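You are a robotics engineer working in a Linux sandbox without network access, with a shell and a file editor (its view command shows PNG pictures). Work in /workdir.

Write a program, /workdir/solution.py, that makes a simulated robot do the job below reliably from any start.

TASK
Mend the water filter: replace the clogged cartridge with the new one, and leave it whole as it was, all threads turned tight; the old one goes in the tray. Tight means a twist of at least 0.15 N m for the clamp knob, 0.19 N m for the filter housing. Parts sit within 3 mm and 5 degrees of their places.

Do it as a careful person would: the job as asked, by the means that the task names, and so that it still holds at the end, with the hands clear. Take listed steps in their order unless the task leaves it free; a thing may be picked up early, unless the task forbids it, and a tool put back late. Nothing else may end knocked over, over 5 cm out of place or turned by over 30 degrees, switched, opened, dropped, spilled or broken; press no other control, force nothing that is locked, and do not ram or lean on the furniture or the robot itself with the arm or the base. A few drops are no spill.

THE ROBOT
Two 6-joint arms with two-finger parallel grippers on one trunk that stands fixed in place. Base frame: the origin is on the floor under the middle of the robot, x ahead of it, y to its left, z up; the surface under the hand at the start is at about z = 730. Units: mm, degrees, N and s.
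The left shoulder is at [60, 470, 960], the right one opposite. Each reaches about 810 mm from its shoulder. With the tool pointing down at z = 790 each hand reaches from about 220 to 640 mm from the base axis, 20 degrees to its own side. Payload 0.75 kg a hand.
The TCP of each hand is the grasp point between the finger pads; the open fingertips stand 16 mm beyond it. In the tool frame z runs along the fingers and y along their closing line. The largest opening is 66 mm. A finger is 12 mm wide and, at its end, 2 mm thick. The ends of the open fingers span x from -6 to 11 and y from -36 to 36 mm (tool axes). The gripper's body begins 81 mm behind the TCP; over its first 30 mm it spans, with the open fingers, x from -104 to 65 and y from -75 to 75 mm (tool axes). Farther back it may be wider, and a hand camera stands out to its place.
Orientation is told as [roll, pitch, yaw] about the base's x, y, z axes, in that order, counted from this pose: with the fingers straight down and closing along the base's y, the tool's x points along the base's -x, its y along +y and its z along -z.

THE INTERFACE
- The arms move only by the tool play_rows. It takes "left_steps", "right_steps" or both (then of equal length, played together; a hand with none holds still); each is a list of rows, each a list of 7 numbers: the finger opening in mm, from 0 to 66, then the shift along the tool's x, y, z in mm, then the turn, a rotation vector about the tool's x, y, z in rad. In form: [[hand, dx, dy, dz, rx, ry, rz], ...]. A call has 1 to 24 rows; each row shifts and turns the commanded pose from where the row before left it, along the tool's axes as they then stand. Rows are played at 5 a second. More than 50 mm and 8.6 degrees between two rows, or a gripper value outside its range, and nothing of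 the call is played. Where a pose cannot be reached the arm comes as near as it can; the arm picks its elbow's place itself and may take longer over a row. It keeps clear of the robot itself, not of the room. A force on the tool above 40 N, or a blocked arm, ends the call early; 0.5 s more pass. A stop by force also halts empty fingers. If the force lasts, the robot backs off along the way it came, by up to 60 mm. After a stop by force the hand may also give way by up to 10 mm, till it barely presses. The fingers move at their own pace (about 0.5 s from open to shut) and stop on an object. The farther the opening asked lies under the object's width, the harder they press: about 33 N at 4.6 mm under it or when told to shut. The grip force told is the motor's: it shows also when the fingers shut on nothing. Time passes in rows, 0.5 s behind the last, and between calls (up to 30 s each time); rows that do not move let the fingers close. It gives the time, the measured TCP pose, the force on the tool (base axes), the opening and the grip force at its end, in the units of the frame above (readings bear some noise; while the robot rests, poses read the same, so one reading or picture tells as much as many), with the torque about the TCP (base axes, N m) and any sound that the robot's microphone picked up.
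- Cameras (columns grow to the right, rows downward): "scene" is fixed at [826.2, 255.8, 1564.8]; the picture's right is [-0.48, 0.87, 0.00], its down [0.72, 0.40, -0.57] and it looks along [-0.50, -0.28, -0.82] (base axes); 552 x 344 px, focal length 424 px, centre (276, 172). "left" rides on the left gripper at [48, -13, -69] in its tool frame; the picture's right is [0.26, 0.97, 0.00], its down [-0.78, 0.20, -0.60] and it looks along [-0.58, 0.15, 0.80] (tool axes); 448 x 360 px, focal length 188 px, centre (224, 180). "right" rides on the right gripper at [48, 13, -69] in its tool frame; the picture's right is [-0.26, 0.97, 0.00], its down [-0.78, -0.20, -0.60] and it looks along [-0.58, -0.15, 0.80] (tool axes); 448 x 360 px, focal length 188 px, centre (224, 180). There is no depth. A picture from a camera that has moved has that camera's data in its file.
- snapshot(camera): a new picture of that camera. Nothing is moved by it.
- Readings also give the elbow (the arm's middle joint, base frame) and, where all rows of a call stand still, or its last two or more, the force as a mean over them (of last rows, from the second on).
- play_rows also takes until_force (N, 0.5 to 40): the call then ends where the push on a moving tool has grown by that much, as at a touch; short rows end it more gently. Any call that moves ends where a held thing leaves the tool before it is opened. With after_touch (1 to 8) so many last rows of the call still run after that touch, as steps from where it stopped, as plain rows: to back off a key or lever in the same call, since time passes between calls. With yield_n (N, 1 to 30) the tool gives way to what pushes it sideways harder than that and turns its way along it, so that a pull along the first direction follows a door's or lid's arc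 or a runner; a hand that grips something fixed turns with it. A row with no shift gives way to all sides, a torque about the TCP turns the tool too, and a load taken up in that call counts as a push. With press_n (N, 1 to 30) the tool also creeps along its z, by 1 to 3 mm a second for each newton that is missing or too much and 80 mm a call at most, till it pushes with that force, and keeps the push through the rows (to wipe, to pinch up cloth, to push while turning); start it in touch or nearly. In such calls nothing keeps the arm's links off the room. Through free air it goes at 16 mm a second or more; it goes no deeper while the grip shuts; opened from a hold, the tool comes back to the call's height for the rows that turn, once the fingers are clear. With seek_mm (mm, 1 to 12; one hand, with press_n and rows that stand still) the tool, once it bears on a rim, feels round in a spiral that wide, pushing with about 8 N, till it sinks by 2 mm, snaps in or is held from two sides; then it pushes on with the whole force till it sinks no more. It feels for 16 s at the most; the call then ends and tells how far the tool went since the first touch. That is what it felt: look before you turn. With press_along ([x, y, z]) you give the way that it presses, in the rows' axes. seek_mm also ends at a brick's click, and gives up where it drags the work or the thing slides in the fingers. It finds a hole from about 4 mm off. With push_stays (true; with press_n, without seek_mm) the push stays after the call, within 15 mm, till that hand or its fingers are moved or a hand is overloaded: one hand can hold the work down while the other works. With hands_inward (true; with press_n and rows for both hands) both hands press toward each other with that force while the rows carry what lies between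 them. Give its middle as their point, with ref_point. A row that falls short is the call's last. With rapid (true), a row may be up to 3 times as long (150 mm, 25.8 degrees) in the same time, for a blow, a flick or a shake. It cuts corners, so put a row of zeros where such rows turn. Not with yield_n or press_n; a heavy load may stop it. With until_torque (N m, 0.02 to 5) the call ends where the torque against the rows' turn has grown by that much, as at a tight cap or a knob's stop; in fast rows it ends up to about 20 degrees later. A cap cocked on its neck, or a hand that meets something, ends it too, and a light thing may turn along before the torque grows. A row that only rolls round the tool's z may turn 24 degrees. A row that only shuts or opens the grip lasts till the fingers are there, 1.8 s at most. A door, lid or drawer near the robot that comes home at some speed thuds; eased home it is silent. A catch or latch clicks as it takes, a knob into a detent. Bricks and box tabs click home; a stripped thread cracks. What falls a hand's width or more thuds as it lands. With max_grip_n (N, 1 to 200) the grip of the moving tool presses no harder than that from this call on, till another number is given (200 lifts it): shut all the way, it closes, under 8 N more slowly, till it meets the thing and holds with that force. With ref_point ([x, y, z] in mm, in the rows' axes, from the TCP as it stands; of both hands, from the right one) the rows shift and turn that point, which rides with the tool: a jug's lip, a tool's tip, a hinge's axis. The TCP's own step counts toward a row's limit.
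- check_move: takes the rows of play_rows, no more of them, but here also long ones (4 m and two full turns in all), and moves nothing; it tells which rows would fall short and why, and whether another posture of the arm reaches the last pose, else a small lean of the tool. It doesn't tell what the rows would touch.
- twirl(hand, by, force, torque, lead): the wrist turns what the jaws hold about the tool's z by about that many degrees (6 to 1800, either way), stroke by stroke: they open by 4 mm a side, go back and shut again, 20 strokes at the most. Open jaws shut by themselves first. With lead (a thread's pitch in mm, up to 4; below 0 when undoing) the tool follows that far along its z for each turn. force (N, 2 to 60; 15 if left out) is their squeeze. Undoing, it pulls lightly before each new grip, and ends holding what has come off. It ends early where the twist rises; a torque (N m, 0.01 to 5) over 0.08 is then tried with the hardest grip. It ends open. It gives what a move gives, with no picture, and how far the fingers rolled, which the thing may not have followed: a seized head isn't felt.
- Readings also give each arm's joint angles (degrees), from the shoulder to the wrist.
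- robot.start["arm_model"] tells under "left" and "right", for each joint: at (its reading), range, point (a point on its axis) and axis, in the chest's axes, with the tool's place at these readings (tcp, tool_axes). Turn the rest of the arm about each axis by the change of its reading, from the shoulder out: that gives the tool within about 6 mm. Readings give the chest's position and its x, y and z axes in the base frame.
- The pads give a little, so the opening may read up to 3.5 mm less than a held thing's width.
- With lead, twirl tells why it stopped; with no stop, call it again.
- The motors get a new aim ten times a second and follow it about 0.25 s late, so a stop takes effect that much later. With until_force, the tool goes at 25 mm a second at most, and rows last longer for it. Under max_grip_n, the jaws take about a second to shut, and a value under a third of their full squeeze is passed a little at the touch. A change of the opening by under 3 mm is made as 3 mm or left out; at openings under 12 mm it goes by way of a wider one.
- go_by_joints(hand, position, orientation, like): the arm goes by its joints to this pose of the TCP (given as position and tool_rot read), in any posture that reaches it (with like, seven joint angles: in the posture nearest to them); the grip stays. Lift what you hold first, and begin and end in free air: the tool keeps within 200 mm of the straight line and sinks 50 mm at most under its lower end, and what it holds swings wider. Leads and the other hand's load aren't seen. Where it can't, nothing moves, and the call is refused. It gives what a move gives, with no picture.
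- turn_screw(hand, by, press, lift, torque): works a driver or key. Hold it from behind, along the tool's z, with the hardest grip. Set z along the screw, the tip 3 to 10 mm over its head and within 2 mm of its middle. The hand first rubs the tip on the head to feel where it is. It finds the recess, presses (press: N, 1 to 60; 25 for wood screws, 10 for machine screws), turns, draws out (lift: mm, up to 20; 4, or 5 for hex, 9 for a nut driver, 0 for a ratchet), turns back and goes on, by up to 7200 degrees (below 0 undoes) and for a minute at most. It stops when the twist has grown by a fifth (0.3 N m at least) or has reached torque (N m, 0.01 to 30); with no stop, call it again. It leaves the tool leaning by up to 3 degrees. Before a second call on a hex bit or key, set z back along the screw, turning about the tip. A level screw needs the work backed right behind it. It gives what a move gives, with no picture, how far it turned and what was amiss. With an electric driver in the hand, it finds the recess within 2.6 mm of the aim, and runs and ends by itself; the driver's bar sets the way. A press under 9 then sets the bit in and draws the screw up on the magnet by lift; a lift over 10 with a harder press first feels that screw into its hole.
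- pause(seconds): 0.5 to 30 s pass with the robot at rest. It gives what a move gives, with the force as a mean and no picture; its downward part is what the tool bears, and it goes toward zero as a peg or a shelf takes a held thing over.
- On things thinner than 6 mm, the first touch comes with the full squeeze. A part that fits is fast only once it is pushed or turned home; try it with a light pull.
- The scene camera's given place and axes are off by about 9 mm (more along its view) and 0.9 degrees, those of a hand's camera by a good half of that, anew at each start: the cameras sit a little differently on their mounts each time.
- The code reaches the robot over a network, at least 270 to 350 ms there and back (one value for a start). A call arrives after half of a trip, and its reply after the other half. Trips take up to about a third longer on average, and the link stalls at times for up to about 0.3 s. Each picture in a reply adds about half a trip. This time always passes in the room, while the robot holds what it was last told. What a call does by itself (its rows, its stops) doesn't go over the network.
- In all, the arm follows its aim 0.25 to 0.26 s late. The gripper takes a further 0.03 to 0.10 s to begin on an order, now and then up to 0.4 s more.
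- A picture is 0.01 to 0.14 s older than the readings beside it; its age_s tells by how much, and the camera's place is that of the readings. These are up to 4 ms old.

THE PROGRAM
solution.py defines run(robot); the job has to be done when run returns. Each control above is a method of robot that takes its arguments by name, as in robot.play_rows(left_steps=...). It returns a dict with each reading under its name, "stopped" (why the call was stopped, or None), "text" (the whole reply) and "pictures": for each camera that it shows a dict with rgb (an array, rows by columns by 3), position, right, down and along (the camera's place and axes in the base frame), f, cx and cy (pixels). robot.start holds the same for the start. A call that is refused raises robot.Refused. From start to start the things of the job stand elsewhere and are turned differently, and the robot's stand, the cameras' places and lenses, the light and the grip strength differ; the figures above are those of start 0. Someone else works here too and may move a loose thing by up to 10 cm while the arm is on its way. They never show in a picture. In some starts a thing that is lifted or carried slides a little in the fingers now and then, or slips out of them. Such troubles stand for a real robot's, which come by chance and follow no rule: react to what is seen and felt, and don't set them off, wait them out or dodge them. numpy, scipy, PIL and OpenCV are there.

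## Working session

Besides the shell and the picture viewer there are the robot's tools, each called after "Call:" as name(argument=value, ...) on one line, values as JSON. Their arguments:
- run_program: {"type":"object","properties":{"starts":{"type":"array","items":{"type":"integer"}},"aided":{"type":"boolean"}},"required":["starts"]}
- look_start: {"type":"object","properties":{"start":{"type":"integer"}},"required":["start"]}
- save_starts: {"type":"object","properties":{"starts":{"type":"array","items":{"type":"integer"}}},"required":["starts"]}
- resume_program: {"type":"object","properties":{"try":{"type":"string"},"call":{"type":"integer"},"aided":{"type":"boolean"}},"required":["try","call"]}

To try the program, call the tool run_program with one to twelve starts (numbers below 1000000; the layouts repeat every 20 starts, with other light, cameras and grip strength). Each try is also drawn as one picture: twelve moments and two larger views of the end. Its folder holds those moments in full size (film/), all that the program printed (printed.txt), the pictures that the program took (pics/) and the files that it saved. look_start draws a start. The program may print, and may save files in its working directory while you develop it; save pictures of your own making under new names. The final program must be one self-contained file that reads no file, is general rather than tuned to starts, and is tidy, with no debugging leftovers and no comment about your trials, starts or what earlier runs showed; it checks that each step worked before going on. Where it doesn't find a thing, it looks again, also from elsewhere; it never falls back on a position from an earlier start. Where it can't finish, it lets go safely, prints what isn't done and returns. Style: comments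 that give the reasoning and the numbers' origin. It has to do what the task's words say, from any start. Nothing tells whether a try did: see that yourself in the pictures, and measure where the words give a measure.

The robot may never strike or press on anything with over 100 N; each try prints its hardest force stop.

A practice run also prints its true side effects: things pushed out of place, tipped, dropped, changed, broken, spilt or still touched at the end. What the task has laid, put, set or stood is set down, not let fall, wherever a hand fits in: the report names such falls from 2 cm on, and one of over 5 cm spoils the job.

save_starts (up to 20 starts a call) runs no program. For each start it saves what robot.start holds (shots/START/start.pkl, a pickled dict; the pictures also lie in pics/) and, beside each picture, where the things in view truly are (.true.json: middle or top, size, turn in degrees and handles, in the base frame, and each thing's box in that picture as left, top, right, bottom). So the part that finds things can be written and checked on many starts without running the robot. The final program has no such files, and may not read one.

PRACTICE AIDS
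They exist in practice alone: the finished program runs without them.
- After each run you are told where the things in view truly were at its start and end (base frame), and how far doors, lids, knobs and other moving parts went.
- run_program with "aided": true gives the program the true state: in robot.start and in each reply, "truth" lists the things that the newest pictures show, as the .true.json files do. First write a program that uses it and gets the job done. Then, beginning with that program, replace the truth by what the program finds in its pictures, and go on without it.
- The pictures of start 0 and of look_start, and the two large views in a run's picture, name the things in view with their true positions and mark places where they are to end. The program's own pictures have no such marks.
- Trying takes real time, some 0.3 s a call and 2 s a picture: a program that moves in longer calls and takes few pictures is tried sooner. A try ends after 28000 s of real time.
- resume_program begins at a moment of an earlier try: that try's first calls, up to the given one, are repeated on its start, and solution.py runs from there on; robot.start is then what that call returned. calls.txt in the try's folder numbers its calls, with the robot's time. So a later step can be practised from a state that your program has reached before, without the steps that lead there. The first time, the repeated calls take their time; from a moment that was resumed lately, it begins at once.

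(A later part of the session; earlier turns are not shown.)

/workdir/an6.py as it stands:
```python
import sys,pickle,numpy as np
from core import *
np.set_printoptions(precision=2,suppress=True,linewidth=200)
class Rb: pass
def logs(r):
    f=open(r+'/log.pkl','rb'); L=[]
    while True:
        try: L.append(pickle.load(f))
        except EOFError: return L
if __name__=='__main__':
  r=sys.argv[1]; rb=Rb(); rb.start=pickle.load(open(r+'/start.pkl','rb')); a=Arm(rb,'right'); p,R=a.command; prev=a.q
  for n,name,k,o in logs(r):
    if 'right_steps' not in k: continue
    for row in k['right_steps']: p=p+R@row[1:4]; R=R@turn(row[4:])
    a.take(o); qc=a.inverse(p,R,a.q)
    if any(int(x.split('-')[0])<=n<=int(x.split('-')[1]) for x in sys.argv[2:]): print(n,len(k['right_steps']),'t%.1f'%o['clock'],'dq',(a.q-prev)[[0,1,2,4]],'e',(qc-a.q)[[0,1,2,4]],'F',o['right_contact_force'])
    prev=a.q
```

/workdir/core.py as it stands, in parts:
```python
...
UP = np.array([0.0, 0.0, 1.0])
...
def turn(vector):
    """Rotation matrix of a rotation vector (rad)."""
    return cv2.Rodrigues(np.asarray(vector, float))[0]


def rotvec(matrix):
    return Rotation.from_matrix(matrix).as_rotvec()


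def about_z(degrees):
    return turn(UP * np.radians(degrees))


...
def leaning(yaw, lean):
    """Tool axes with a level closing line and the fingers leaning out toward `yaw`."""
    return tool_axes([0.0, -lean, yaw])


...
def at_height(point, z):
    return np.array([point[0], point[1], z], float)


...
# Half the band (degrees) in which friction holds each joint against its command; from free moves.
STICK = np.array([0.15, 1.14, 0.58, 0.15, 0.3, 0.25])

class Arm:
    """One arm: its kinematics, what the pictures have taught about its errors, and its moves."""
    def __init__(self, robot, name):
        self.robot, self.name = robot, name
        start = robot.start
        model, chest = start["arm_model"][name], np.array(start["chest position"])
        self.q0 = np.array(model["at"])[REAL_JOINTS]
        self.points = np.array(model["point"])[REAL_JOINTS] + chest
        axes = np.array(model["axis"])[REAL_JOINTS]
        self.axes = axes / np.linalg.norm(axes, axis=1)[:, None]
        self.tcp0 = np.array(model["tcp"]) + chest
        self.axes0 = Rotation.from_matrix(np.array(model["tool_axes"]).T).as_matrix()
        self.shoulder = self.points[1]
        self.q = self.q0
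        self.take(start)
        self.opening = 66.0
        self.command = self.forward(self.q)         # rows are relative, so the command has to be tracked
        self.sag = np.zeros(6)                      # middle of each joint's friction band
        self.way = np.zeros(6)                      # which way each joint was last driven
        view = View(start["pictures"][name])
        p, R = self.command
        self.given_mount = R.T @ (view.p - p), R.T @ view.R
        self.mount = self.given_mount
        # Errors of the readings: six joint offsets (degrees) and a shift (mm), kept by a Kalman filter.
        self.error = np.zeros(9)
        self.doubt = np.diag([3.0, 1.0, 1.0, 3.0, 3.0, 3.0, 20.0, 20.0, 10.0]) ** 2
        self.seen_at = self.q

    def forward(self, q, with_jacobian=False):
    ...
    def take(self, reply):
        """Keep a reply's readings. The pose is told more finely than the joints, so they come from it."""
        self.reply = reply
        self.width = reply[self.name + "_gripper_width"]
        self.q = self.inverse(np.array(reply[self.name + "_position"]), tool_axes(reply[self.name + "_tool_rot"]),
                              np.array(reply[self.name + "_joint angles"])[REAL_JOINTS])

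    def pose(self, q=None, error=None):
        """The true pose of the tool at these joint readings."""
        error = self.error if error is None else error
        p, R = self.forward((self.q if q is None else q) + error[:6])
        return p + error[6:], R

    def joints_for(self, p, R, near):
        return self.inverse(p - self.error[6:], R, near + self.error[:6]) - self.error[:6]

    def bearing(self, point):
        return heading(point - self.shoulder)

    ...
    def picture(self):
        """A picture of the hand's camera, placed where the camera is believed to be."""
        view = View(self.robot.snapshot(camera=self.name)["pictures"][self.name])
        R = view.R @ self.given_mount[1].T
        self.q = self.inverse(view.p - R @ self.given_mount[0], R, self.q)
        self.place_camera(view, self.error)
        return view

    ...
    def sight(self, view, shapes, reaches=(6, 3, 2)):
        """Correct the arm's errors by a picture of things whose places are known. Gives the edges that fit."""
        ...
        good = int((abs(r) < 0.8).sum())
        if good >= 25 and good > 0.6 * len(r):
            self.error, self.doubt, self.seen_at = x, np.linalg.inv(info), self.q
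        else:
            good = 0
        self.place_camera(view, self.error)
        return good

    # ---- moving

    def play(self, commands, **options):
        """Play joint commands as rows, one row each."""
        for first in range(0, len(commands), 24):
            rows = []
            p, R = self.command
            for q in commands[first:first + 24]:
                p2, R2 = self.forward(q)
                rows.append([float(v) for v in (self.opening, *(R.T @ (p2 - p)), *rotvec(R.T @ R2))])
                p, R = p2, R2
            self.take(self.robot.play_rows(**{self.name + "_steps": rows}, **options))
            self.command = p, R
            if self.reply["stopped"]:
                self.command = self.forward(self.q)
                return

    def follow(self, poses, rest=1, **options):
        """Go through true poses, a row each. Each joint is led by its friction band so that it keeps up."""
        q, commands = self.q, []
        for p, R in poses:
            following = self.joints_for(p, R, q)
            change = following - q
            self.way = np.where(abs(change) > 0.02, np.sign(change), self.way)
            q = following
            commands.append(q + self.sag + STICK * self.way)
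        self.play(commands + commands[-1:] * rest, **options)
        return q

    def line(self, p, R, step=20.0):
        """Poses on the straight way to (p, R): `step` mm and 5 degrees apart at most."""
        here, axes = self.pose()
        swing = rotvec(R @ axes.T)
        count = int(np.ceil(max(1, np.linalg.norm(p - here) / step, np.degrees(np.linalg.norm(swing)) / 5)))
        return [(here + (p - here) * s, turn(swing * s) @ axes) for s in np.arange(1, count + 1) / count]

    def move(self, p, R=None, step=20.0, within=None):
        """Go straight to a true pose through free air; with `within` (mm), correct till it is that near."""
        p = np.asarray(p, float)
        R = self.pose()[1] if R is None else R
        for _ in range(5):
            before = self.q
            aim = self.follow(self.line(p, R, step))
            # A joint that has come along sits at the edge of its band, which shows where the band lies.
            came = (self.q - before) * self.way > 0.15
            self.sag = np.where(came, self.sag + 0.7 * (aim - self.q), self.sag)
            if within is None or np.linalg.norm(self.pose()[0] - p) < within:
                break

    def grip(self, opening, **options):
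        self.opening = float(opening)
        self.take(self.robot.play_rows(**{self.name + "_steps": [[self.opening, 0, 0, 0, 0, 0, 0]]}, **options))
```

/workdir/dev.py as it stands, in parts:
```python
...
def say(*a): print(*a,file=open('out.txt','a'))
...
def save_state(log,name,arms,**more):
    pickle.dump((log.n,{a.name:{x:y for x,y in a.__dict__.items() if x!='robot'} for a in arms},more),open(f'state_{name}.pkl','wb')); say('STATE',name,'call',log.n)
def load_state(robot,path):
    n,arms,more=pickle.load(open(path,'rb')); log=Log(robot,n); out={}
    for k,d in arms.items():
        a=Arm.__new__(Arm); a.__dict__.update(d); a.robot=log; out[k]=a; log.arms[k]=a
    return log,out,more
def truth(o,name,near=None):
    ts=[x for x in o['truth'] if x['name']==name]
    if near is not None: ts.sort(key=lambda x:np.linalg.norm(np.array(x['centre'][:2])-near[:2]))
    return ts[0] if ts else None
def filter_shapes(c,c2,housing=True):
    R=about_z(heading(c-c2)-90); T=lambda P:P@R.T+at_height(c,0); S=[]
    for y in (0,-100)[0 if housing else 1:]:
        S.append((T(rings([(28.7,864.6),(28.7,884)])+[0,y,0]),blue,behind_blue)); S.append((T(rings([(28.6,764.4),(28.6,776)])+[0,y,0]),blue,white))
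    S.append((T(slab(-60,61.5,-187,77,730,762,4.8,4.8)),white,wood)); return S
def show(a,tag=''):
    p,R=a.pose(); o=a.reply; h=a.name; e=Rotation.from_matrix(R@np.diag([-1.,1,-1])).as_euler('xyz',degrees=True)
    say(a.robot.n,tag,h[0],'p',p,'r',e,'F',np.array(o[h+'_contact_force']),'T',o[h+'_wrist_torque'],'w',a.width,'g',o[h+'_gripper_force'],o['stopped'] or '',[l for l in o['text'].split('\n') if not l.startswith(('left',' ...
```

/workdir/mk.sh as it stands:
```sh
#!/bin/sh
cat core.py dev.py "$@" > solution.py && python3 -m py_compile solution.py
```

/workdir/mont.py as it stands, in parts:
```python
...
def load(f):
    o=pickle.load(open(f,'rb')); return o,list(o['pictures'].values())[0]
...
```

```bash
cd /workdir; python3 - <<'E'
from an6 import *
r='runs/011_start4'; rb=Rb(); rb.start=pickle.load(open(r+'/start.pkl','rb')); a=Arm(rb,'right'); p,R=a.command
B=about_z(51).T; c=np.array([400,-50,880.])
for n,name,k,o in logs(r):
    for row in k['right_steps']: p=p+R@row[1:4]; R=R@turn(row[4:])
    a.take(o); pm,Rm=a.forward(a.q)
    if 52<=n<=104: print(n,len(k['right_steps']),'meas',B@(pm-c),'cmd-meas',B@(p-pm),'rot',np.degrees(B@rotvec(R@Rm.T)),'F',B@o['right_contact_force'], np.round(k['right_steps'][0][1:4],2), [l for l in o['text'].split('\n') if not l.startswith(('left','right','chest','clock'))])
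E
```

```text
52 5 meas [-3.1  -1.74 -4.5 ] cmd-meas [-1.2   1.97 -3.14] rot [ 0.03  0.41 -0.1 ] F [-6.15 -0.35  1.  ] [ -6.78   0.52 -36.77] []
53 1 meas [-4.95 -2.47 -9.1 ] cmd-meas [ 0.76  0.97 10.59] rot [ 0.03 -1.21  0.1 ] F [ 9.7  -0.38  0.1 ] [-0.03 -1.74 -9.13] []
54 5 meas [-3.77 -1.38  0.9 ] cmd-meas [-0.53  1.61 -8.54] rot [ 0.13  0.61 -0.1 ] F [ 1.83 -0.83  3.2 ] [ -5.9    1.59 -38.19] []
55 1 meas [-5.6  -1.83 -1.3 ] cmd-meas [0.67 0.68 8.16] rot [ 0.03 -1.21  0.1 ] F [ 5.14 -0.47 -0.6 ] [  0.76  -1.39 -14.49] []
56 5 meas [-0.67 -0.93  0.6 ] cmd-meas [-3.63  1.16 -8.24] rot [ 0.03  0.71 -0.1 ] F [1.47 0.41 3.  ] [ -6.67   1.19 -32.79] []
57 1 meas [-1.24 -1.65 -0.  ] cmd-meas [-0.52  0.96  6.62] rot [ 0.03 -1.01  0.1 ] F [ 0.53  0.3  -0.2 ] [ -2.41  -0.94 -14.27] []
58 5 meas [-2.68 -1.14 -2.3 ] cmd-meas [-1.62  1.37 -5.34] rot [ 0.13  0.51 -0.1 ] F [2.49 0.73 3.8 ] [ -3.56   0.81 -33.08] []
59 1 meas [-3.72 -1.6  -3.6 ] cmd-meas [-0.06  0.7   7.29] rot [ 0.03 -1.11  0.1 ] F [7.78 0.25 0.6 ] [ -0.41  -1.15 -11.33] []
60 8 meas [-0.16 -1.55  3.4 ] cmd-meas [-0.89  1.78  2.63] rot [ 0.23 -0.51 -0.1 ] F [ 5.97 -0.06  0.8 ] [ -2.98   1.02 -22.24] []
61 1 meas [-1.46 -1.7   1.6 ] cmd-meas [0.19 0.39 7.81] rot [ 0.03 -1.11  0.1 ] F [ 5.56  0.77 -0.6 ] [ 0.17 -1.55 -3.38] []
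62 8 meas [-1.69 -1.24  0.2 ] cmd-meas [0.64 1.48 5.83] rot [ 0.23 -0.61 -0.1 ] F [ 8.03 -0.7   0.9 ] [ -0.5    1.43 -16.56] []
63 1 meas [-3.68 -1.18 -4.5 ] cmd-meas [ 0.87  0.17 10.7 ] rot [-0.07 -1.31  0.1 ] F [ 9.26 -0.48  0.  ] [ 1.76 -1.24 -0.19] []
64 8 meas [-2.59 -0.94 -1.6 ] cmd-meas [1.53 1.17 7.63] rot [ 0.23 -0.71 -0.1 ] F [8.45 0.53 0.6 ] [ -2.08   1.1  -19.74] []
65 1 meas [-5.22 -1.66 -6.9 ] cmd-meas [ 1.51  0.96 11.29] rot [-0.06 -1.41  0.1 ] F [10.31 -0.66  0.3 ] [ 2.68 -0.93  1.6 ] []
66 8 meas [-2.55 -1.3   0.9 ] cmd-meas [1.5  1.53 5.13] rot [ 0.23 -0.81 -0.1 ] F [ 6.8  -0.93  1.8 ] [ -2.97   0.78 -21.53] []
67 1 meas [-6.71 -1.57 -7.4 ] cmd-meas [ 3.03  0.51 14.28] rot [-0.06 -1.61  0.  ] F [11.42 -0.28 -0.2 ] [ 2.61 -1.29 -0.89] []
68 8 meas [-2.9  -1.19  0.3 ] cmd-meas [1.84 1.42 5.73] rot [ 0.13 -0.81 -0.1 ] F [8.06 0.22 1.6 ] [ -2.86   1.15 -19.05] []
69 1 meas [-6.55 -1.44 -6.3 ] cmd-meas [ 2.52  0.49 12.58] rot [-0.07 -1.51  0.1 ] F [10.83 -0.5  -0.2 ] [ 2.97 -1.18 -0.29] []
70 8 meas [-2.4  -1.17  0.4 ] cmd-meas [1.34 1.41 5.63] rot [ 0.13 -0.61 -0.1 ] F [ 7.28 -0.41  1.  ] [ -3.22   1.08 -19.64] []
71 1 meas [-5.9 -1.3 -6.2] cmd-meas [ 2.36  0.37 12.58] rot [-0.07 -1.51  0.1 ] F [10.57  0.45  1.  ] [ 2.48 -1.16 -0.39] []
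72 8 meas [-2.46 -1.09  0.8 ] cmd-meas [1.41 1.33 5.23] rot [ 0.03 -0.51 -0.1 ] F [7.18 0.03 1.4 ] [ -2.79   1.06 -19.53] []
73 1 meas [-5.24 -1.8  -4.9 ] cmd-meas [ 1.63  0.94 11.68] rot [-0.07 -1.41  0.1 ] F [10.26  0.2   0.7 ] [ 2.54 -1.09 -0.79] []
74 8 meas [-4.3  -1.68 -3.1 ] cmd-meas [1.67 1.92 2.28] rot [ 0.03 -0.1  -0.1 ] F [-0.24  0.45  1.1 ] [ -4.25   0.99 -25.98] []
75 1 meas [-7.05 -2.1  -8.1 ] cmd-meas [ 1.6   0.66 10.96] rot [ 0.03 -1.41  0.1 ] F [ 9.39  0.01 -0.6 ] [ 2.8  -1.68 -3.69] []
76 8 meas [-3.35 -1.43  1.1 ] cmd-meas [ 0.72  1.66 -1.92] rot [ 0.03 -0.   -0.1 ] F [ 3.09 -0.33  2.9 ] [ -6.02   1.56 -29.89] []
77 1 meas [-6.78 -1.63 -6.4 ] cmd-meas [ 2.28  0.44 13.46] rot [ 0.03 -1.51  0.1 ] F [10.84  0.28 -0.5 ] [ 1.85 -1.43 -7.88] []
78 8 meas [-4.49 -1.45 -3.  ] cmd-meas [1.86 1.68 2.18] rot [ 0.13 -0.   -0.1 ] F [2.56 0.02 1.6 ] [ -5.05   1.32 -25.7 ] []
79 1 meas [ -8.52  -1.88 -10.8 ] cmd-meas [ 2.87  0.67 13.76] rot [ 0.03 -1.61  0.1 ] F [10.32  0.76 -0.3 ] [ 3.   -1.44 -3.78] []
80 8 meas [-2.51 -1.51  0.6 ] cmd-meas [-0.13  1.75 -1.42] rot [ 0.03  0.4  -0.1 ] F [2.81 0.34 1.8 ] [ -6.27   1.27 -29.78] []
81 1 meas [-6.34 -2.18 -7.5 ] cmd-meas [ 2.67  0.9  14.08] rot [ 0.03 -1.61  0.1 ] F [10.4  -0.45 -0.2 ] [ 1.01 -1.52 -7.4 ] []
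82 8 meas [-2.52 -1.65  3.3 ] cmd-meas [-0.11  1.89 -4.12] rot [ 0.13  0.2  -0.1 ] F [ 2.45 -0.33  2.3 ] [ -4.41   1.41 -26.17] []
83 1 meas [-7.17 -1.95 -5.6 ] cmd-meas [ 3.49  0.53 14.87] rot [ 0.03 -1.61  0.1 ] F [11.12  0.25 -0.1 ] [  1.02  -1.66 -10.09] []
84 8 meas [-4.62 -1.29 -0.7 ] cmd-meas [ 1.98  1.53 -0.12] rot [ 0.03  0.2  -0.1 ] F [ 5.2  -0.55  1.9 ] [ -4.28   1.52 -23.5 ] []
85 1 meas [ -9.35  -1.65 -10.2 ] cmd-meas [ 3.54  0.59 15.45] rot [ 0.03 -1.61  0.1 ] F [11.49  0.43 -0.8 ] [ 3.15 -1.29 -6.07] []
86 8 meas [-3.91 -1.37  0.7 ] cmd-meas [ 1.28  1.6  -1.52] rot [ 0.03  0.5  -0.1 ] F [2.78 0.7  2.1 ] [ -6.48   1.18 -27.47] []
87 1 meas [-9.13 -1.6  -8.7 ] cmd-meas [ 4.01  0.47 15.35] rot [ 0.03 -1.81  0.1 ] F [11.77 -1.02  0.1 ] [ 2.46 -1.37 -7.47] []
88 7 meas [-4.51 -0.31 -2.7 ] cmd-meas [ 0.21  0.54 -4.94] rot [ 0.13  0.71 -0.1 ] F [ 0.48 -0.12  2.5 ] [ -7.21   1.23 -32.92] []
89 1 meas [ -9.68  -0.76 -12.1 ] cmd-meas [ 4.01  0.69 15.36] rot [ 0.04 -1.81  0.1 ] F [11.33 -0.48 -0.8 ] [  1.47  -0.32 -10.88] []
90 7 meas [-6.79 -0.35 -4.8 ] cmd-meas [ 2.49  0.59 -2.84] rot [ 0.03  0.11 -0.1 ] F [-6.09 -0.43  1.4 ] [ -7.54   0.1  -36.36] []
91 1 meas [-12.91  -1.06 -15.9 ] cmd-meas [ 4.97  0.94 17.03] rot [ 0.04 -1.91  0.1 ] F [12.17  0.07 -0.4 ] [ 3.72 -0.36 -8.73] []
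92 7 meas [-4.55 -1.37 -3.1 ] cmd-meas [ 0.25  1.6  -4.54] rot [ 0.13  0.61 -0.1 ] F [ 2.06 -0.    2.1 ] [ -9.44   0.19 -38.55] []
93 1 meas [ -9.98  -2.29 -12.5 ] cmd-meas [ 4.28  1.16 15.36] rot [-0.06 -1.81  0.1 ] F [11.91  1.02  0.5 ] [  1.5   -1.38 -10.48] []
94 7 meas [-5.54 -1.27 -3.1 ] cmd-meas [ 1.24  1.5  -4.54] rot [ 0.13  0.51 -0.  ] F [1.64 0.04 4.  ] [ -7.51   1.16 -36.78] []
95 1 meas [-11.63  -1.69 -14.2 ] cmd-meas [ 4.93  0.66 17.04] rot [ 0.03 -1.91  0.1 ] F [11.27  0.38 -0.1 ] [  2.5   -1.27 -10.46] []
96 7 meas [-5.88 -1.16 -2.6 ] cmd-meas [ 1.58  1.39 -5.04] rot [ 0.03  0.71 -0.  ] F [ 1.08 -0.54  2.7 ] [ -8.45   1.06 -36.79] []
97 1 meas [-12.52  -1.39 -14.1 ] cmd-meas [ 5.45  0.46 17.43] rot [ 0.03 -2.01  0.1 ] F [12.02  0.73 -1.2 ] [  2.87  -1.17 -10.94] []
98 7 meas [-6.12 -0.71 -2.4 ] cmd-meas [ 1.82  0.94 -5.24] rot [-0.07  0.71 -0.  ] F [1.87 0.23 3.  ] [ -8.94   1.02 -36.26] []
99 1 meas [-13.35  -1.16 -14.7 ] cmd-meas [ 6.03  0.68 18.23] rot [ 0.03 -2.01  0.1 ] F [12.57  0.53 -0.5 ] [  3.12  -0.72 -11.13] []
100 7 meas [-5.9 -1.3 -3.4] cmd-meas [ 1.6   1.53 -4.24] rot [ 0.03  0.81 -0.  ] F [1.54 0.48 2.7 ] [ -9.17   0.63 -36.06] []
101 1 meas [-12.33  -1.62 -16.6 ] cmd-meas [ 5.24  0.56 19.13] rot [ 0.03 -1.81  0.1 ] F [12.35  0.48 -0.4 ] [  2.88  -1.3  -10.14] []
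102 4 meas [-4.19 -1.34 37.7 ] cmd-meas [3.46 3.5  0.52] rot [ 0.08  0.05 -0.03] F [-11.     0.23  -1.6 ] [ -0.95   2.06 -19.18] []
103 5 meas [-2.1  -1.06 25.9 ] cmd-meas [ 2.31  3.22 -4.56] rot [ 0.08  0.48 -0.03] F [-0.09 -0.84  2.7 ] [ 2.24 -1.02  3.61] []
104 1 meas [-2.6  -1.72 15.8 ] cmd-meas [ 4.21  1.95 -1.64] rot [0.13 0.07 0.09] F [-11.09   0.03   0.9 ] [-1.37 -1.94  7.18] []
```

```bash
cd /workdir; python3 - <<'E'
s=open('core.py').read()
i=s.index("    # ---- moving")
s=s[:i]+'''    # ---- moving

    def send(self, rows, **options):
        """Play rows and keep the command's track. Gives why the call stopped early, if it did."""
        for first in range(0, len(rows), 24):
            part = [[self.opening] + [float(v) for v in row] for row in rows[first:first + 24]]
            self.take(self.robot.play_rows(**{self.name + "_steps": part}, **options))
            for row in part:
                p, R = self.command
                self.command = p + R @ row[1:4], R @ turn(row[4:])
            if self.reply["stopped"]:
                self.command = self.forward(self.q)
                return self.reply["stopped"]

    def play(self, commands, **options):
        """Play joint commands, a row each, or several where one would pass a row's limits."""
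        rows = []
        p, R = self.command
        for q in commands:
            p2, R2 = self.forward(q)
            swing = rotvec(R.T @ R2)
            count = int(max(np.linalg.norm(p2 - p) / 48, np.degrees(np.linalg.norm(swing)) / 8.4)) + 1
            rows += [np.r_[(R @ turn(swing * k / count)).T @ (p2 - p), swing] / count for k in range(count)]
            p, R = p2, R2
        return self.send(rows, **options)

    def follow(self, poses, rest=1):
        """Go through true poses, a row each. Each joint is led by its friction band so that it keeps up."""
        q, commands = self.q, []
        for p, R in poses:
            following = self.joints_for(p, R, q)
            change = following - q
            self.way = np.where(abs(change) > 0.02, np.sign(change), self.way)
            q = following
            commands.append(q + self.sag + STICK * self.way)
        self.play(commands + commands[-1:] * rest)
        return q

    def move(self, p, R=None, step=20.0):
        """Go straight to a true pose through free air, easing in and out, at `step` mm a row at most."""
        here, axes = self.pose()
        p, swing = np.asarray(p, float), np.zeros(3) if R is None else rotvec(R @ axes.T)
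        count = int(1.5 * max(np.linalg.norm(p - here) / step, np.degrees(np.linalg.norm(swing)) / 7)) + 2
        t = np.arange(1, count + 1) / count
        before = self.q
        aim = self.follow([(here + (p - here) * s, turn(swing * s) @ axes) for s in t * t * (3 - 2 * t)])
        # A joint that has come a good way sits at the edge of its band, which shows where the band lies.
        came = ((self.q - before) * self.way > 1.0) & (abs(aim - self.q) < 1.5)
        self.sag = self.sag + 0.4 * came * (aim - self.q)

    def step(self, p, R, gain=0.5):
        """One short row toward a true pose; what the joints then lack is learnt for the next one."""
        aim = self.follow([(p, R)], rest=0)
        self.sag = self.sag + gain * np.clip(aim - self.q, -0.5, 0.5)

    def relax(self):
        """Put the command in the middle of the friction bands, where the arm neither pushes nor creeps."""
        self.way = np.zeros(6)
        self.play([self.q + self.sag])

    def roll(self, degrees, pace=20.0, **options):
        """Turn the wrist alone, counter-clockwise as seen from above, `pace` degrees a row at most."""
        count = int(np.ceil(abs(degrees) / pace))
        return self.send([[0, 0, 0, 0, 0, -np.radians(degrees / count)]] * count + [[0] * 6], **options)

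    def grip(self, opening, **options):
        self.opening = float(opening)
        self.send([[0] * 6], **options)
'''
s=s.replace("self.sag = np.zeros(6)                      # middle","self.sag = SAG                              # middle")
s=s.replace("STICK = np.array([0.15, 1.14, 0.58, 0.15, 0.3, 0.25])","STICK = np.array([0.1, 1.14, 0.58, 0.1, 0.3, 0.2])\nSAG = np.array([0.0, -0.55, 0.0, 0.0, 0.0, 0.0])    # the bands' middles: the shoulder hangs below its command")
open('core.py','w').write(s)
E
cat > e_common.py <<'E'
def T(log,name,c,cam='right'):
    t=truth(log.snapshot(camera=cam),name,c); say('   ',name,t and (t['centre'],t['yaw'],t['tilt'],t['foot_top_z'])); return t
def creep(r,p,R,step=3.,gain=.5,tag=None):
    p0=r.pose()[0]; n=max(1,int(round(abs(p[2]-p0[2])/step))); B=about_z(r.bearing(p)).T; E=[]
    for z in np.linspace(p0[2],p[2],n+1)[1:]:
        r.step(at_height(p,z),R,gain); E.append(np.round(np.r_[B@(r.pose()[0]-at_height(p,z)),r.reply[r.name+'_contact_force'][2]],1).tolist())
    if tag: say(tag,E,'sag',np.round(r.sag,2).tolist())
E
cat > e10.py <<'E'
def run(robot):
    log,A,m=load_state(robot,'/workdir/runs/006_start5/state_b.pkl'); r=A['right']; l=A['left']; c=m['c']; c2=m['c2']; b=r.bearing(c); u=about_z(b)@[1,0,0]
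    r.sag=SAG; l.sag=SAG
    S=filter_shapes(c,c2,False); z=869; r.grip(42); l.move(at_height(c+[-100,160,0],900),leaning(-55,45))
    r.roll(-150); R=leaning(b-150,0); r.move(at_height(c,905),R); r.sight(r.picture(),S); creep(r,at_height(c,z),R,tag='down'); r.relax(); show(r,'neutral')
    r.grip(0); show(r,'grip'); zs=[]
    for k in range(24):
        if k: r.roll(-300); r.grip(0)
        r.roll(300); show(r,'rolled')
        t=T(log,'clamp knob',c); zs.append(t['foot_top_z'][0])
        save_state(log,f'k{k}',[l,r],**m)
        if k>6 and (zs[-1]<=zs[-4]): break
        r.grip(38); r.relax()
    l.picture()
E
./mk.sh e_common.py e10.py
```

```text
(no output)
```

Call:
resume_program(try="runs/006_start5", call=86, aided=true)

```text
start 5: the program ran to its end; ended at 277 s after 77 calls; force stops 0; side effects: filter knob is still touched; picture: runs/012_start5/film.png
truly, at the start (base frame, mm): water filter base middle [483.0, -227.0, 828.0], turned -92.0 degrees; new cartridge middle [475.0, 20.0, 774.0], turned -90.0 degrees; seal plate middle [486.0, -150.0, 844.0], turned -92.0 degrees; carbon block middle [482.0, -250.0, 800.0], turned -92.0 degrees; seal plate middle [482.0, -250.0, 844.0], turned -92.0 degrees; filter housing middle [486.0, -150.0, 824.0], turned -92.0 degrees; filter housing middle [482.0, -250.0, 824.0], turned -92.0 degrees; clogged cartridge middle [486.0, -150.0, 800.0], turned -92.0 degrees; filter scrap top [498.0, 185.0, 734.0], turned -89.0 degrees; cartridge board middle [475.0, 20.0, 734.0], turned -90.0 degrees; tray middle [498.0, 185.0, 746.0], turned -89.0 degrees
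truly, at the end (base frame, mm): water filter base middle [483.0, -226.0, 828.0], turned -91.0 degrees; new cartridge middle [475.0, 20.0, 774.0], turned -90.0 degrees; seal plate middle [486.0, -149.0, 844.0], turned -91.0 degrees; carbon block middle [483.0, -249.0, 800.0], turned -91.0 degrees; seal plate middle [483.0, -249.0, 844.0], turned -91.0 degrees; clamp knob middle [485.0, -149.0, 868.0], turned -28.0 degrees; filter housing middle [342.0, -248.0, 790.0], turned 23.0 degrees; clamp knob middle [483.0, -249.0, 861.0], turned -91.0 degrees; filter housing middle [483.0, -249.0, 824.0], turned -91.0 degrees; clogged cartridge middle [486.0, -150.0, 800.0], turned -91.0 degrees; filter scrap top [498.0, 185.0, 734.0], turned -89.0 degrees; cartridge board middle [475.0, 20.0, 734.0], turned -90.0 degrees; tray middle [498.0, 185.0, 746.0], turned -89.0 degrees
```

```bash
cd /workdir; cut -c1-330 runs/012_start5/out.txt; ls runs/012_start5/pics | tail -5; cat mont.py
```

```text
down [[0.7, -0.2, -0.1, 0.8], [0.4, -0.2, 1.0, 0.4], [-0.1, -0.2, -3.9, 1.5], [-0.5, -0.0, -2.9, -1.3], [-0.1, 0.2, 0.5, 0.6], [0.5, 0.2, 3.0, 0.5], [0.2, 0.5, -0.8, 2.6], [-0.3, -0.1, -1.6, -0.8], [-0.1, -0.0, -0.8, 1.8], [-0.7, 0.4, -1.2, 1.8], [-0.4, 0.5, 0.2, 2.1], [0.7, 0.1, 0.6, 2.5]] sag [-0.07, -1.17, 0.52, 0.04, -0.37, 
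105 neutral r p [ 486.3 -149.6  869.1] r [   0.     0.2 -113.2] F [-2.9 -2.  -1.2] T [0.06, -0.15, 0.0] w 42.0 g 0.0  
106 grip r p [ 485.8 -149.4  869.2] r [  -0.     0.2 -113.3] F [ 1.9  2.5 -0.5] T [-0.1, 0.14, -0.03] w 25.6 g 30.1  
107 rolled r p [ 487.2 -150.9  870. ] r [  -0.     0.2 -173.7] F [-2.1 -1.8  0. ] T [-0.16, -0.06, -0.04] w 25.6 g 30.2  
    clamp knob ([484.0, -150.0, 862.0], -151.0, 0, [853.0, 872.0])
STATE k0 call 108
113 rolled r p [ 486.8 -151.   871.3] r [  -0.     0.3 -173.7] F [0.3 0.7 0.1] T [-0.04, 0.23, -0.03] w 24.8 g 29.9  
    clamp knob ([484.0, -150.0, 863.0], 148.0, 0, [854.0, 873.0])
STATE k1 call 114
119 rolled r p [ 487.7 -150.5  873. ] r [  -0.2    0.5 -174. ] F [-4.4 -3.  -0.1] T [0.22, -0.11, 0.0] w 24.8 g 30.3  
    clamp knob ([484.0, -150.0, 864.0], 81.0, 0, [854.0, 873.0])
STATE k2 call 120
125 rolled r p [ 487.5 -150.3  873.9] r [  -0.3    0.6 -174. ] F [-7.5 -4.7 -1.1] T [0.28, -0.2, -0.03] w 24.8 g 29.4  
    clamp knob ([484.0, -150.0, 865.0], 11.0, 0, [855.0, 874.0])
STATE k3 call 126
131 rolled r p [ 487.4 -150.   874.6] r [  -0.3    0.6 -174.2] F [ 0.9  1.5 -0.3] T [0.01, 0.18, -0.05] w 25.1 g 29.8  
    clamp knob ([484.0, -150.0, 865.0], -59.0, 0, [856.0, 875.0])
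STATE k4 call 132
137 rolled r p [ 489.6 -149.9  876.7] r [  -0.6    1.2 -174. ] F [ 2.1  1.  -0.2] T [-0.07, 0.13, -0.04] w 24.8 g 30.2  
    clamp knob ([485.0, -150.0, 866.0], -123.0, 0, [857.0, 876.0])
STATE k5 call 138
143 rolled r p [ 489.9 -149.8  879.6] r [  -0.8    1.3 -173.8] F [-3.6 -4.3 -0.9] T [0.0, 0.1, -0.04] w 24.8 g 30.0  
    clamp knob ([485.0, -150.0, 867.0], 173.0, 0, [858.0, 877.0])
STATE k6 call 144
149 rolled r p [ 489.3 -150.1  881.2] r [  -0.9    1.3 -173.7] F [1.3 1.6 1.4] T [-0.1, 0.19, -0.01] w 25.1 g 30.0  
    clamp knob ([485.0, -150.0, 868.0], 103.0, 3, [858.0, 878.0])
STATE k7 call 150
155 rolled r p [ 489.2 -149.8  882.8] r [  -1.     1.3 -173.8] F [-7.8 -4.3  0.2] T [0.08, -0.01, -0.03] w 24.9 g 30.2  
    clamp knob ([485.0, -149.0, 869.0], 40.0, 4, [859.0, 880.0])
STATE k8 call 156
161 rolled r p [ 488.  -149.9  885.7] r [  -0.7    1.3 -173.5] F [-3.  -1.5  0.5] T [-0.17, 0.23, 0.04] w 25.1 g 30.2  
    clamp knob ([485.0, -150.0, 868.0], -28.0, 4, [857.0, 879.0])
STATE k9 call 162
189_right.png
196_right.json
196_right.png
197_left.json
197_left.png
import sys,glob,pickle,cv2,numpy as np
def mont(ims,cols,out='tmp/z.png',sc=1):
    H=max(i.shape[0] for i in ims);W=max(i.shape[1] for i in ims)
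    ims=[cv2.copyMakeBorder(i,0,H-i.shape[0],0,W-i.shape[1],0) for i in ims]
    while len(ims)%cols: ims.append(ims[0]*0)
    m=np.vstack([np.hstack(ims[i:i+cols]) for i in range(0,len(ims),cols)])
    if sc!=1: m=cv2.resize(m,None,fx=sc,fy=sc,interpolation=cv2.INTER_CUBIC if sc>1 else cv2.INTER_AREA)
    cv2.imwrite(out,m)
def load(f):
    o=pickle.load(open(f,'rb')); return o,list(o['pictures'].values())[0]
if __name__=='__main__':
    r=sys.argv[1]; cols=int(sys.argv[2]); sc=float(sys.argv[3]); ims=[]
    for n in sys.argv[4:]:
        f=glob.glob(f'{r}/s_{int(n):03d}_*.pkl')[0]; im=np.ascontiguousarray(load(f)[1]['rgb'][:,:,::-1]); cv2.putText(im,n,(3,15),0,.5,(0,255,255),1); ims.append(im)
    mont(ims,cols,sc=sc)
```

```bash
cd /workdir; python3 mont.py runs/012_start5 2 1.6 144 150 162 163
```

```text
(no output)
```

View /workdir/tmp/z.png

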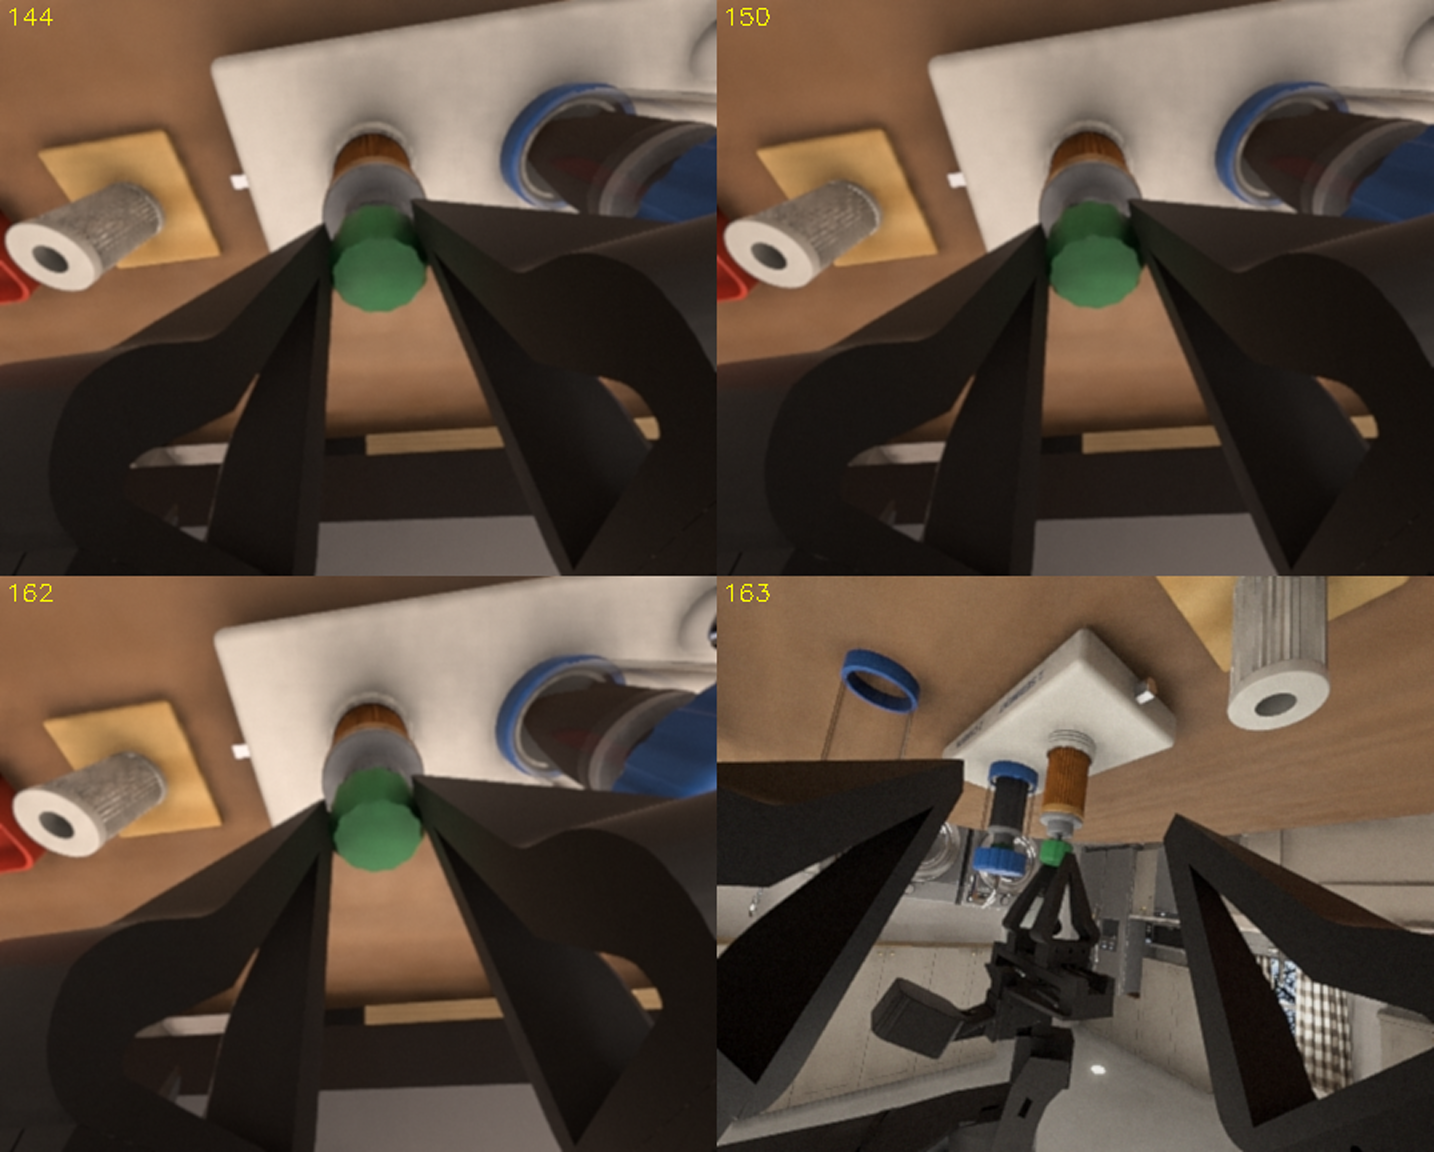

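```bash
cd /workdir
cat > e11.py <<'E'
def setdown(r,s,z):
    R=leaning(r.bearing(s),0); p=r.pose()[0]
    r.move(at_height(s,p[2]),R); r.move(at_height(s,z+18),R); r.picture()
    creep(r,at_height(s,z-3),R,gain=0,tag='setdown'); r.relax()
    r.grip(min(66,r.width+20)); r.move(at_height(s,z+25),R,step=8); r.picture(); r.move(at_height(s,930),R); r.grip(66)
def run(robot):
    log,A,m=load_state(robot,'/workdir/runs/012_start5/state_k9.pkl'); r=A['right']; l=A['left']; c=np.array([485.5,-149.5,0]); c2=np.array([483,-249.4,0]); b=r.bearing(c); u=about_z(b)@[1,0,0]
    S=filter_shapes(c,c2,False); r.sag=SAG; R=leaning(b,0)
    p,R0=r.pose(); r.move(p+UP*25,R0,step=8); r.roll(-150); r.picture(); T(log,'clamp knob',c)
    l.move(at_height(c+[-75,50,0],860),leaning(-35,60)); l.picture()
    r.move(at_height(c,925),R)
    sk=np.array([330,-160,0]); setdown(r,sk,730+26)
    r.move(at_height(c,895),R); say(r.sight(r.picture(),S)); r.grip(42); l.picture()
    r.move(at_height(c,856),R,step=8); show(r,'at'); r.relax(); r.picture(); r.grip(0); show(r,'plate'); r.picture(); l.picture()
    r.move(at_height(c,900),R,step=6); show(r); T(log,'seal plate',c); l.picture(); r.move(at_height(c,925),R)
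    sp=np.array([330,-90,0]); setdown(r,sp,730+20)
    r.move(at_height(c,885),R); say(r.sight(r.picture(),S)); l.picture()
    r.move(at_height(c,830),R,step=8); show(r,'at'); r.relax(); r.picture(); r.grip(0,max_grip_n=15); show(r,'cart')
    creep(r,at_height(c,851),R,gain=0,tag='lift')
    r.move(at_height(c,945),R,step=8); T(log,'clogged cartridge',c); l.picture()
    so=np.array([340,-10,0]); l.move([300,300,1000],leaning(0,0)); setdown(r,so,730+66)
    r.move(at_height(c,895),R); say(r.sight(r.picture(),S))
    save_state(log,'c',[l,r],c=c,c2=c2,s=m['s'],sk=sk,sp=sp,so=so)
    r.move(at_height(c-45*u,870),leaning(b,0)); say(r.sight(r.picture(),S))
    r.move(at_height(c-45*u,800),leaning(b,0)); say(r.sight(r.picture(),S))
E
./mk.sh e_common.py e11.py
```

```text
(no output)
```

Call:
resume_program(try="runs/012_start5", call=162, aided=true)

```text
start 5: the program ran to its end; ended at 554 s after 206 calls; force stops 2, the hardest at 49 N; side effects: filter housing is still touched; picture: runs/013_start5/film.png
truly, at the start (base frame, mm): water filter base middle [483.0, -227.0, 828.0], turned -92.0 degrees; new cartridge middle [475.0, 20.0, 774.0], turned -90.0 degrees; seal plate middle [486.0, -150.0, 844.0], turned -92.0 degrees; carbon block middle [482.0, -250.0, 800.0], turned -92.0 degrees; seal plate middle [482.0, -250.0, 844.0], turned -92.0 degrees; filter housing middle [486.0, -150.0, 824.0], turned -92.0 degrees; filter housing middle [482.0, -250.0, 824.0], turned -92.0 degrees; clogged cartridge middle [486.0, -150.0, 800.0], turned -92.0 degrees; filter scrap top [498.0, 185.0, 734.0], turned -89.0 degrees; cartridge board middle [475.0, 20.0, 734.0], turned -90.0 degrees; tray middle [498.0, 185.0, 746.0], turned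 -89.0 degrees
truly, at the end (base frame, mm): water filter base middle [483.0, -226.0, 828.0], turned -91.0 degrees; new cartridge middle [475.0, 20.0, 774.0], turned -90.0 degrees; seal plate middle [485.0, -149.0, 844.0], turned -92.0 degrees; carbon block middle [483.0, -249.0, 800.0], turned -91.0 degrees; seal plate middle [483.0, -249.0, 844.0], turned -91.0 degrees; clamp knob middle [361.0, -198.0, 743.0], turned -166.0 degrees; filter housing middle [342.0, -248.0, 790.0], turned 23.0 degrees; clamp knob middle [483.0, -249.0, 861.0], turned -91.0 degrees; filter housing middle [483.0, -249.0, 824.0], turned -91.0 degrees; clogged cartridge middle [485.0, -149.0, 800.0], turned -92.0 degrees; filter scrap top [498.0, 185.0, 734.0], turned -89.0 degrees; cartridge board middle [475.0, 20.0, 734.0], turned -90.0 degrees; tray middle [498.0, 185.0, 746.0], turned -89.0 degrees
```

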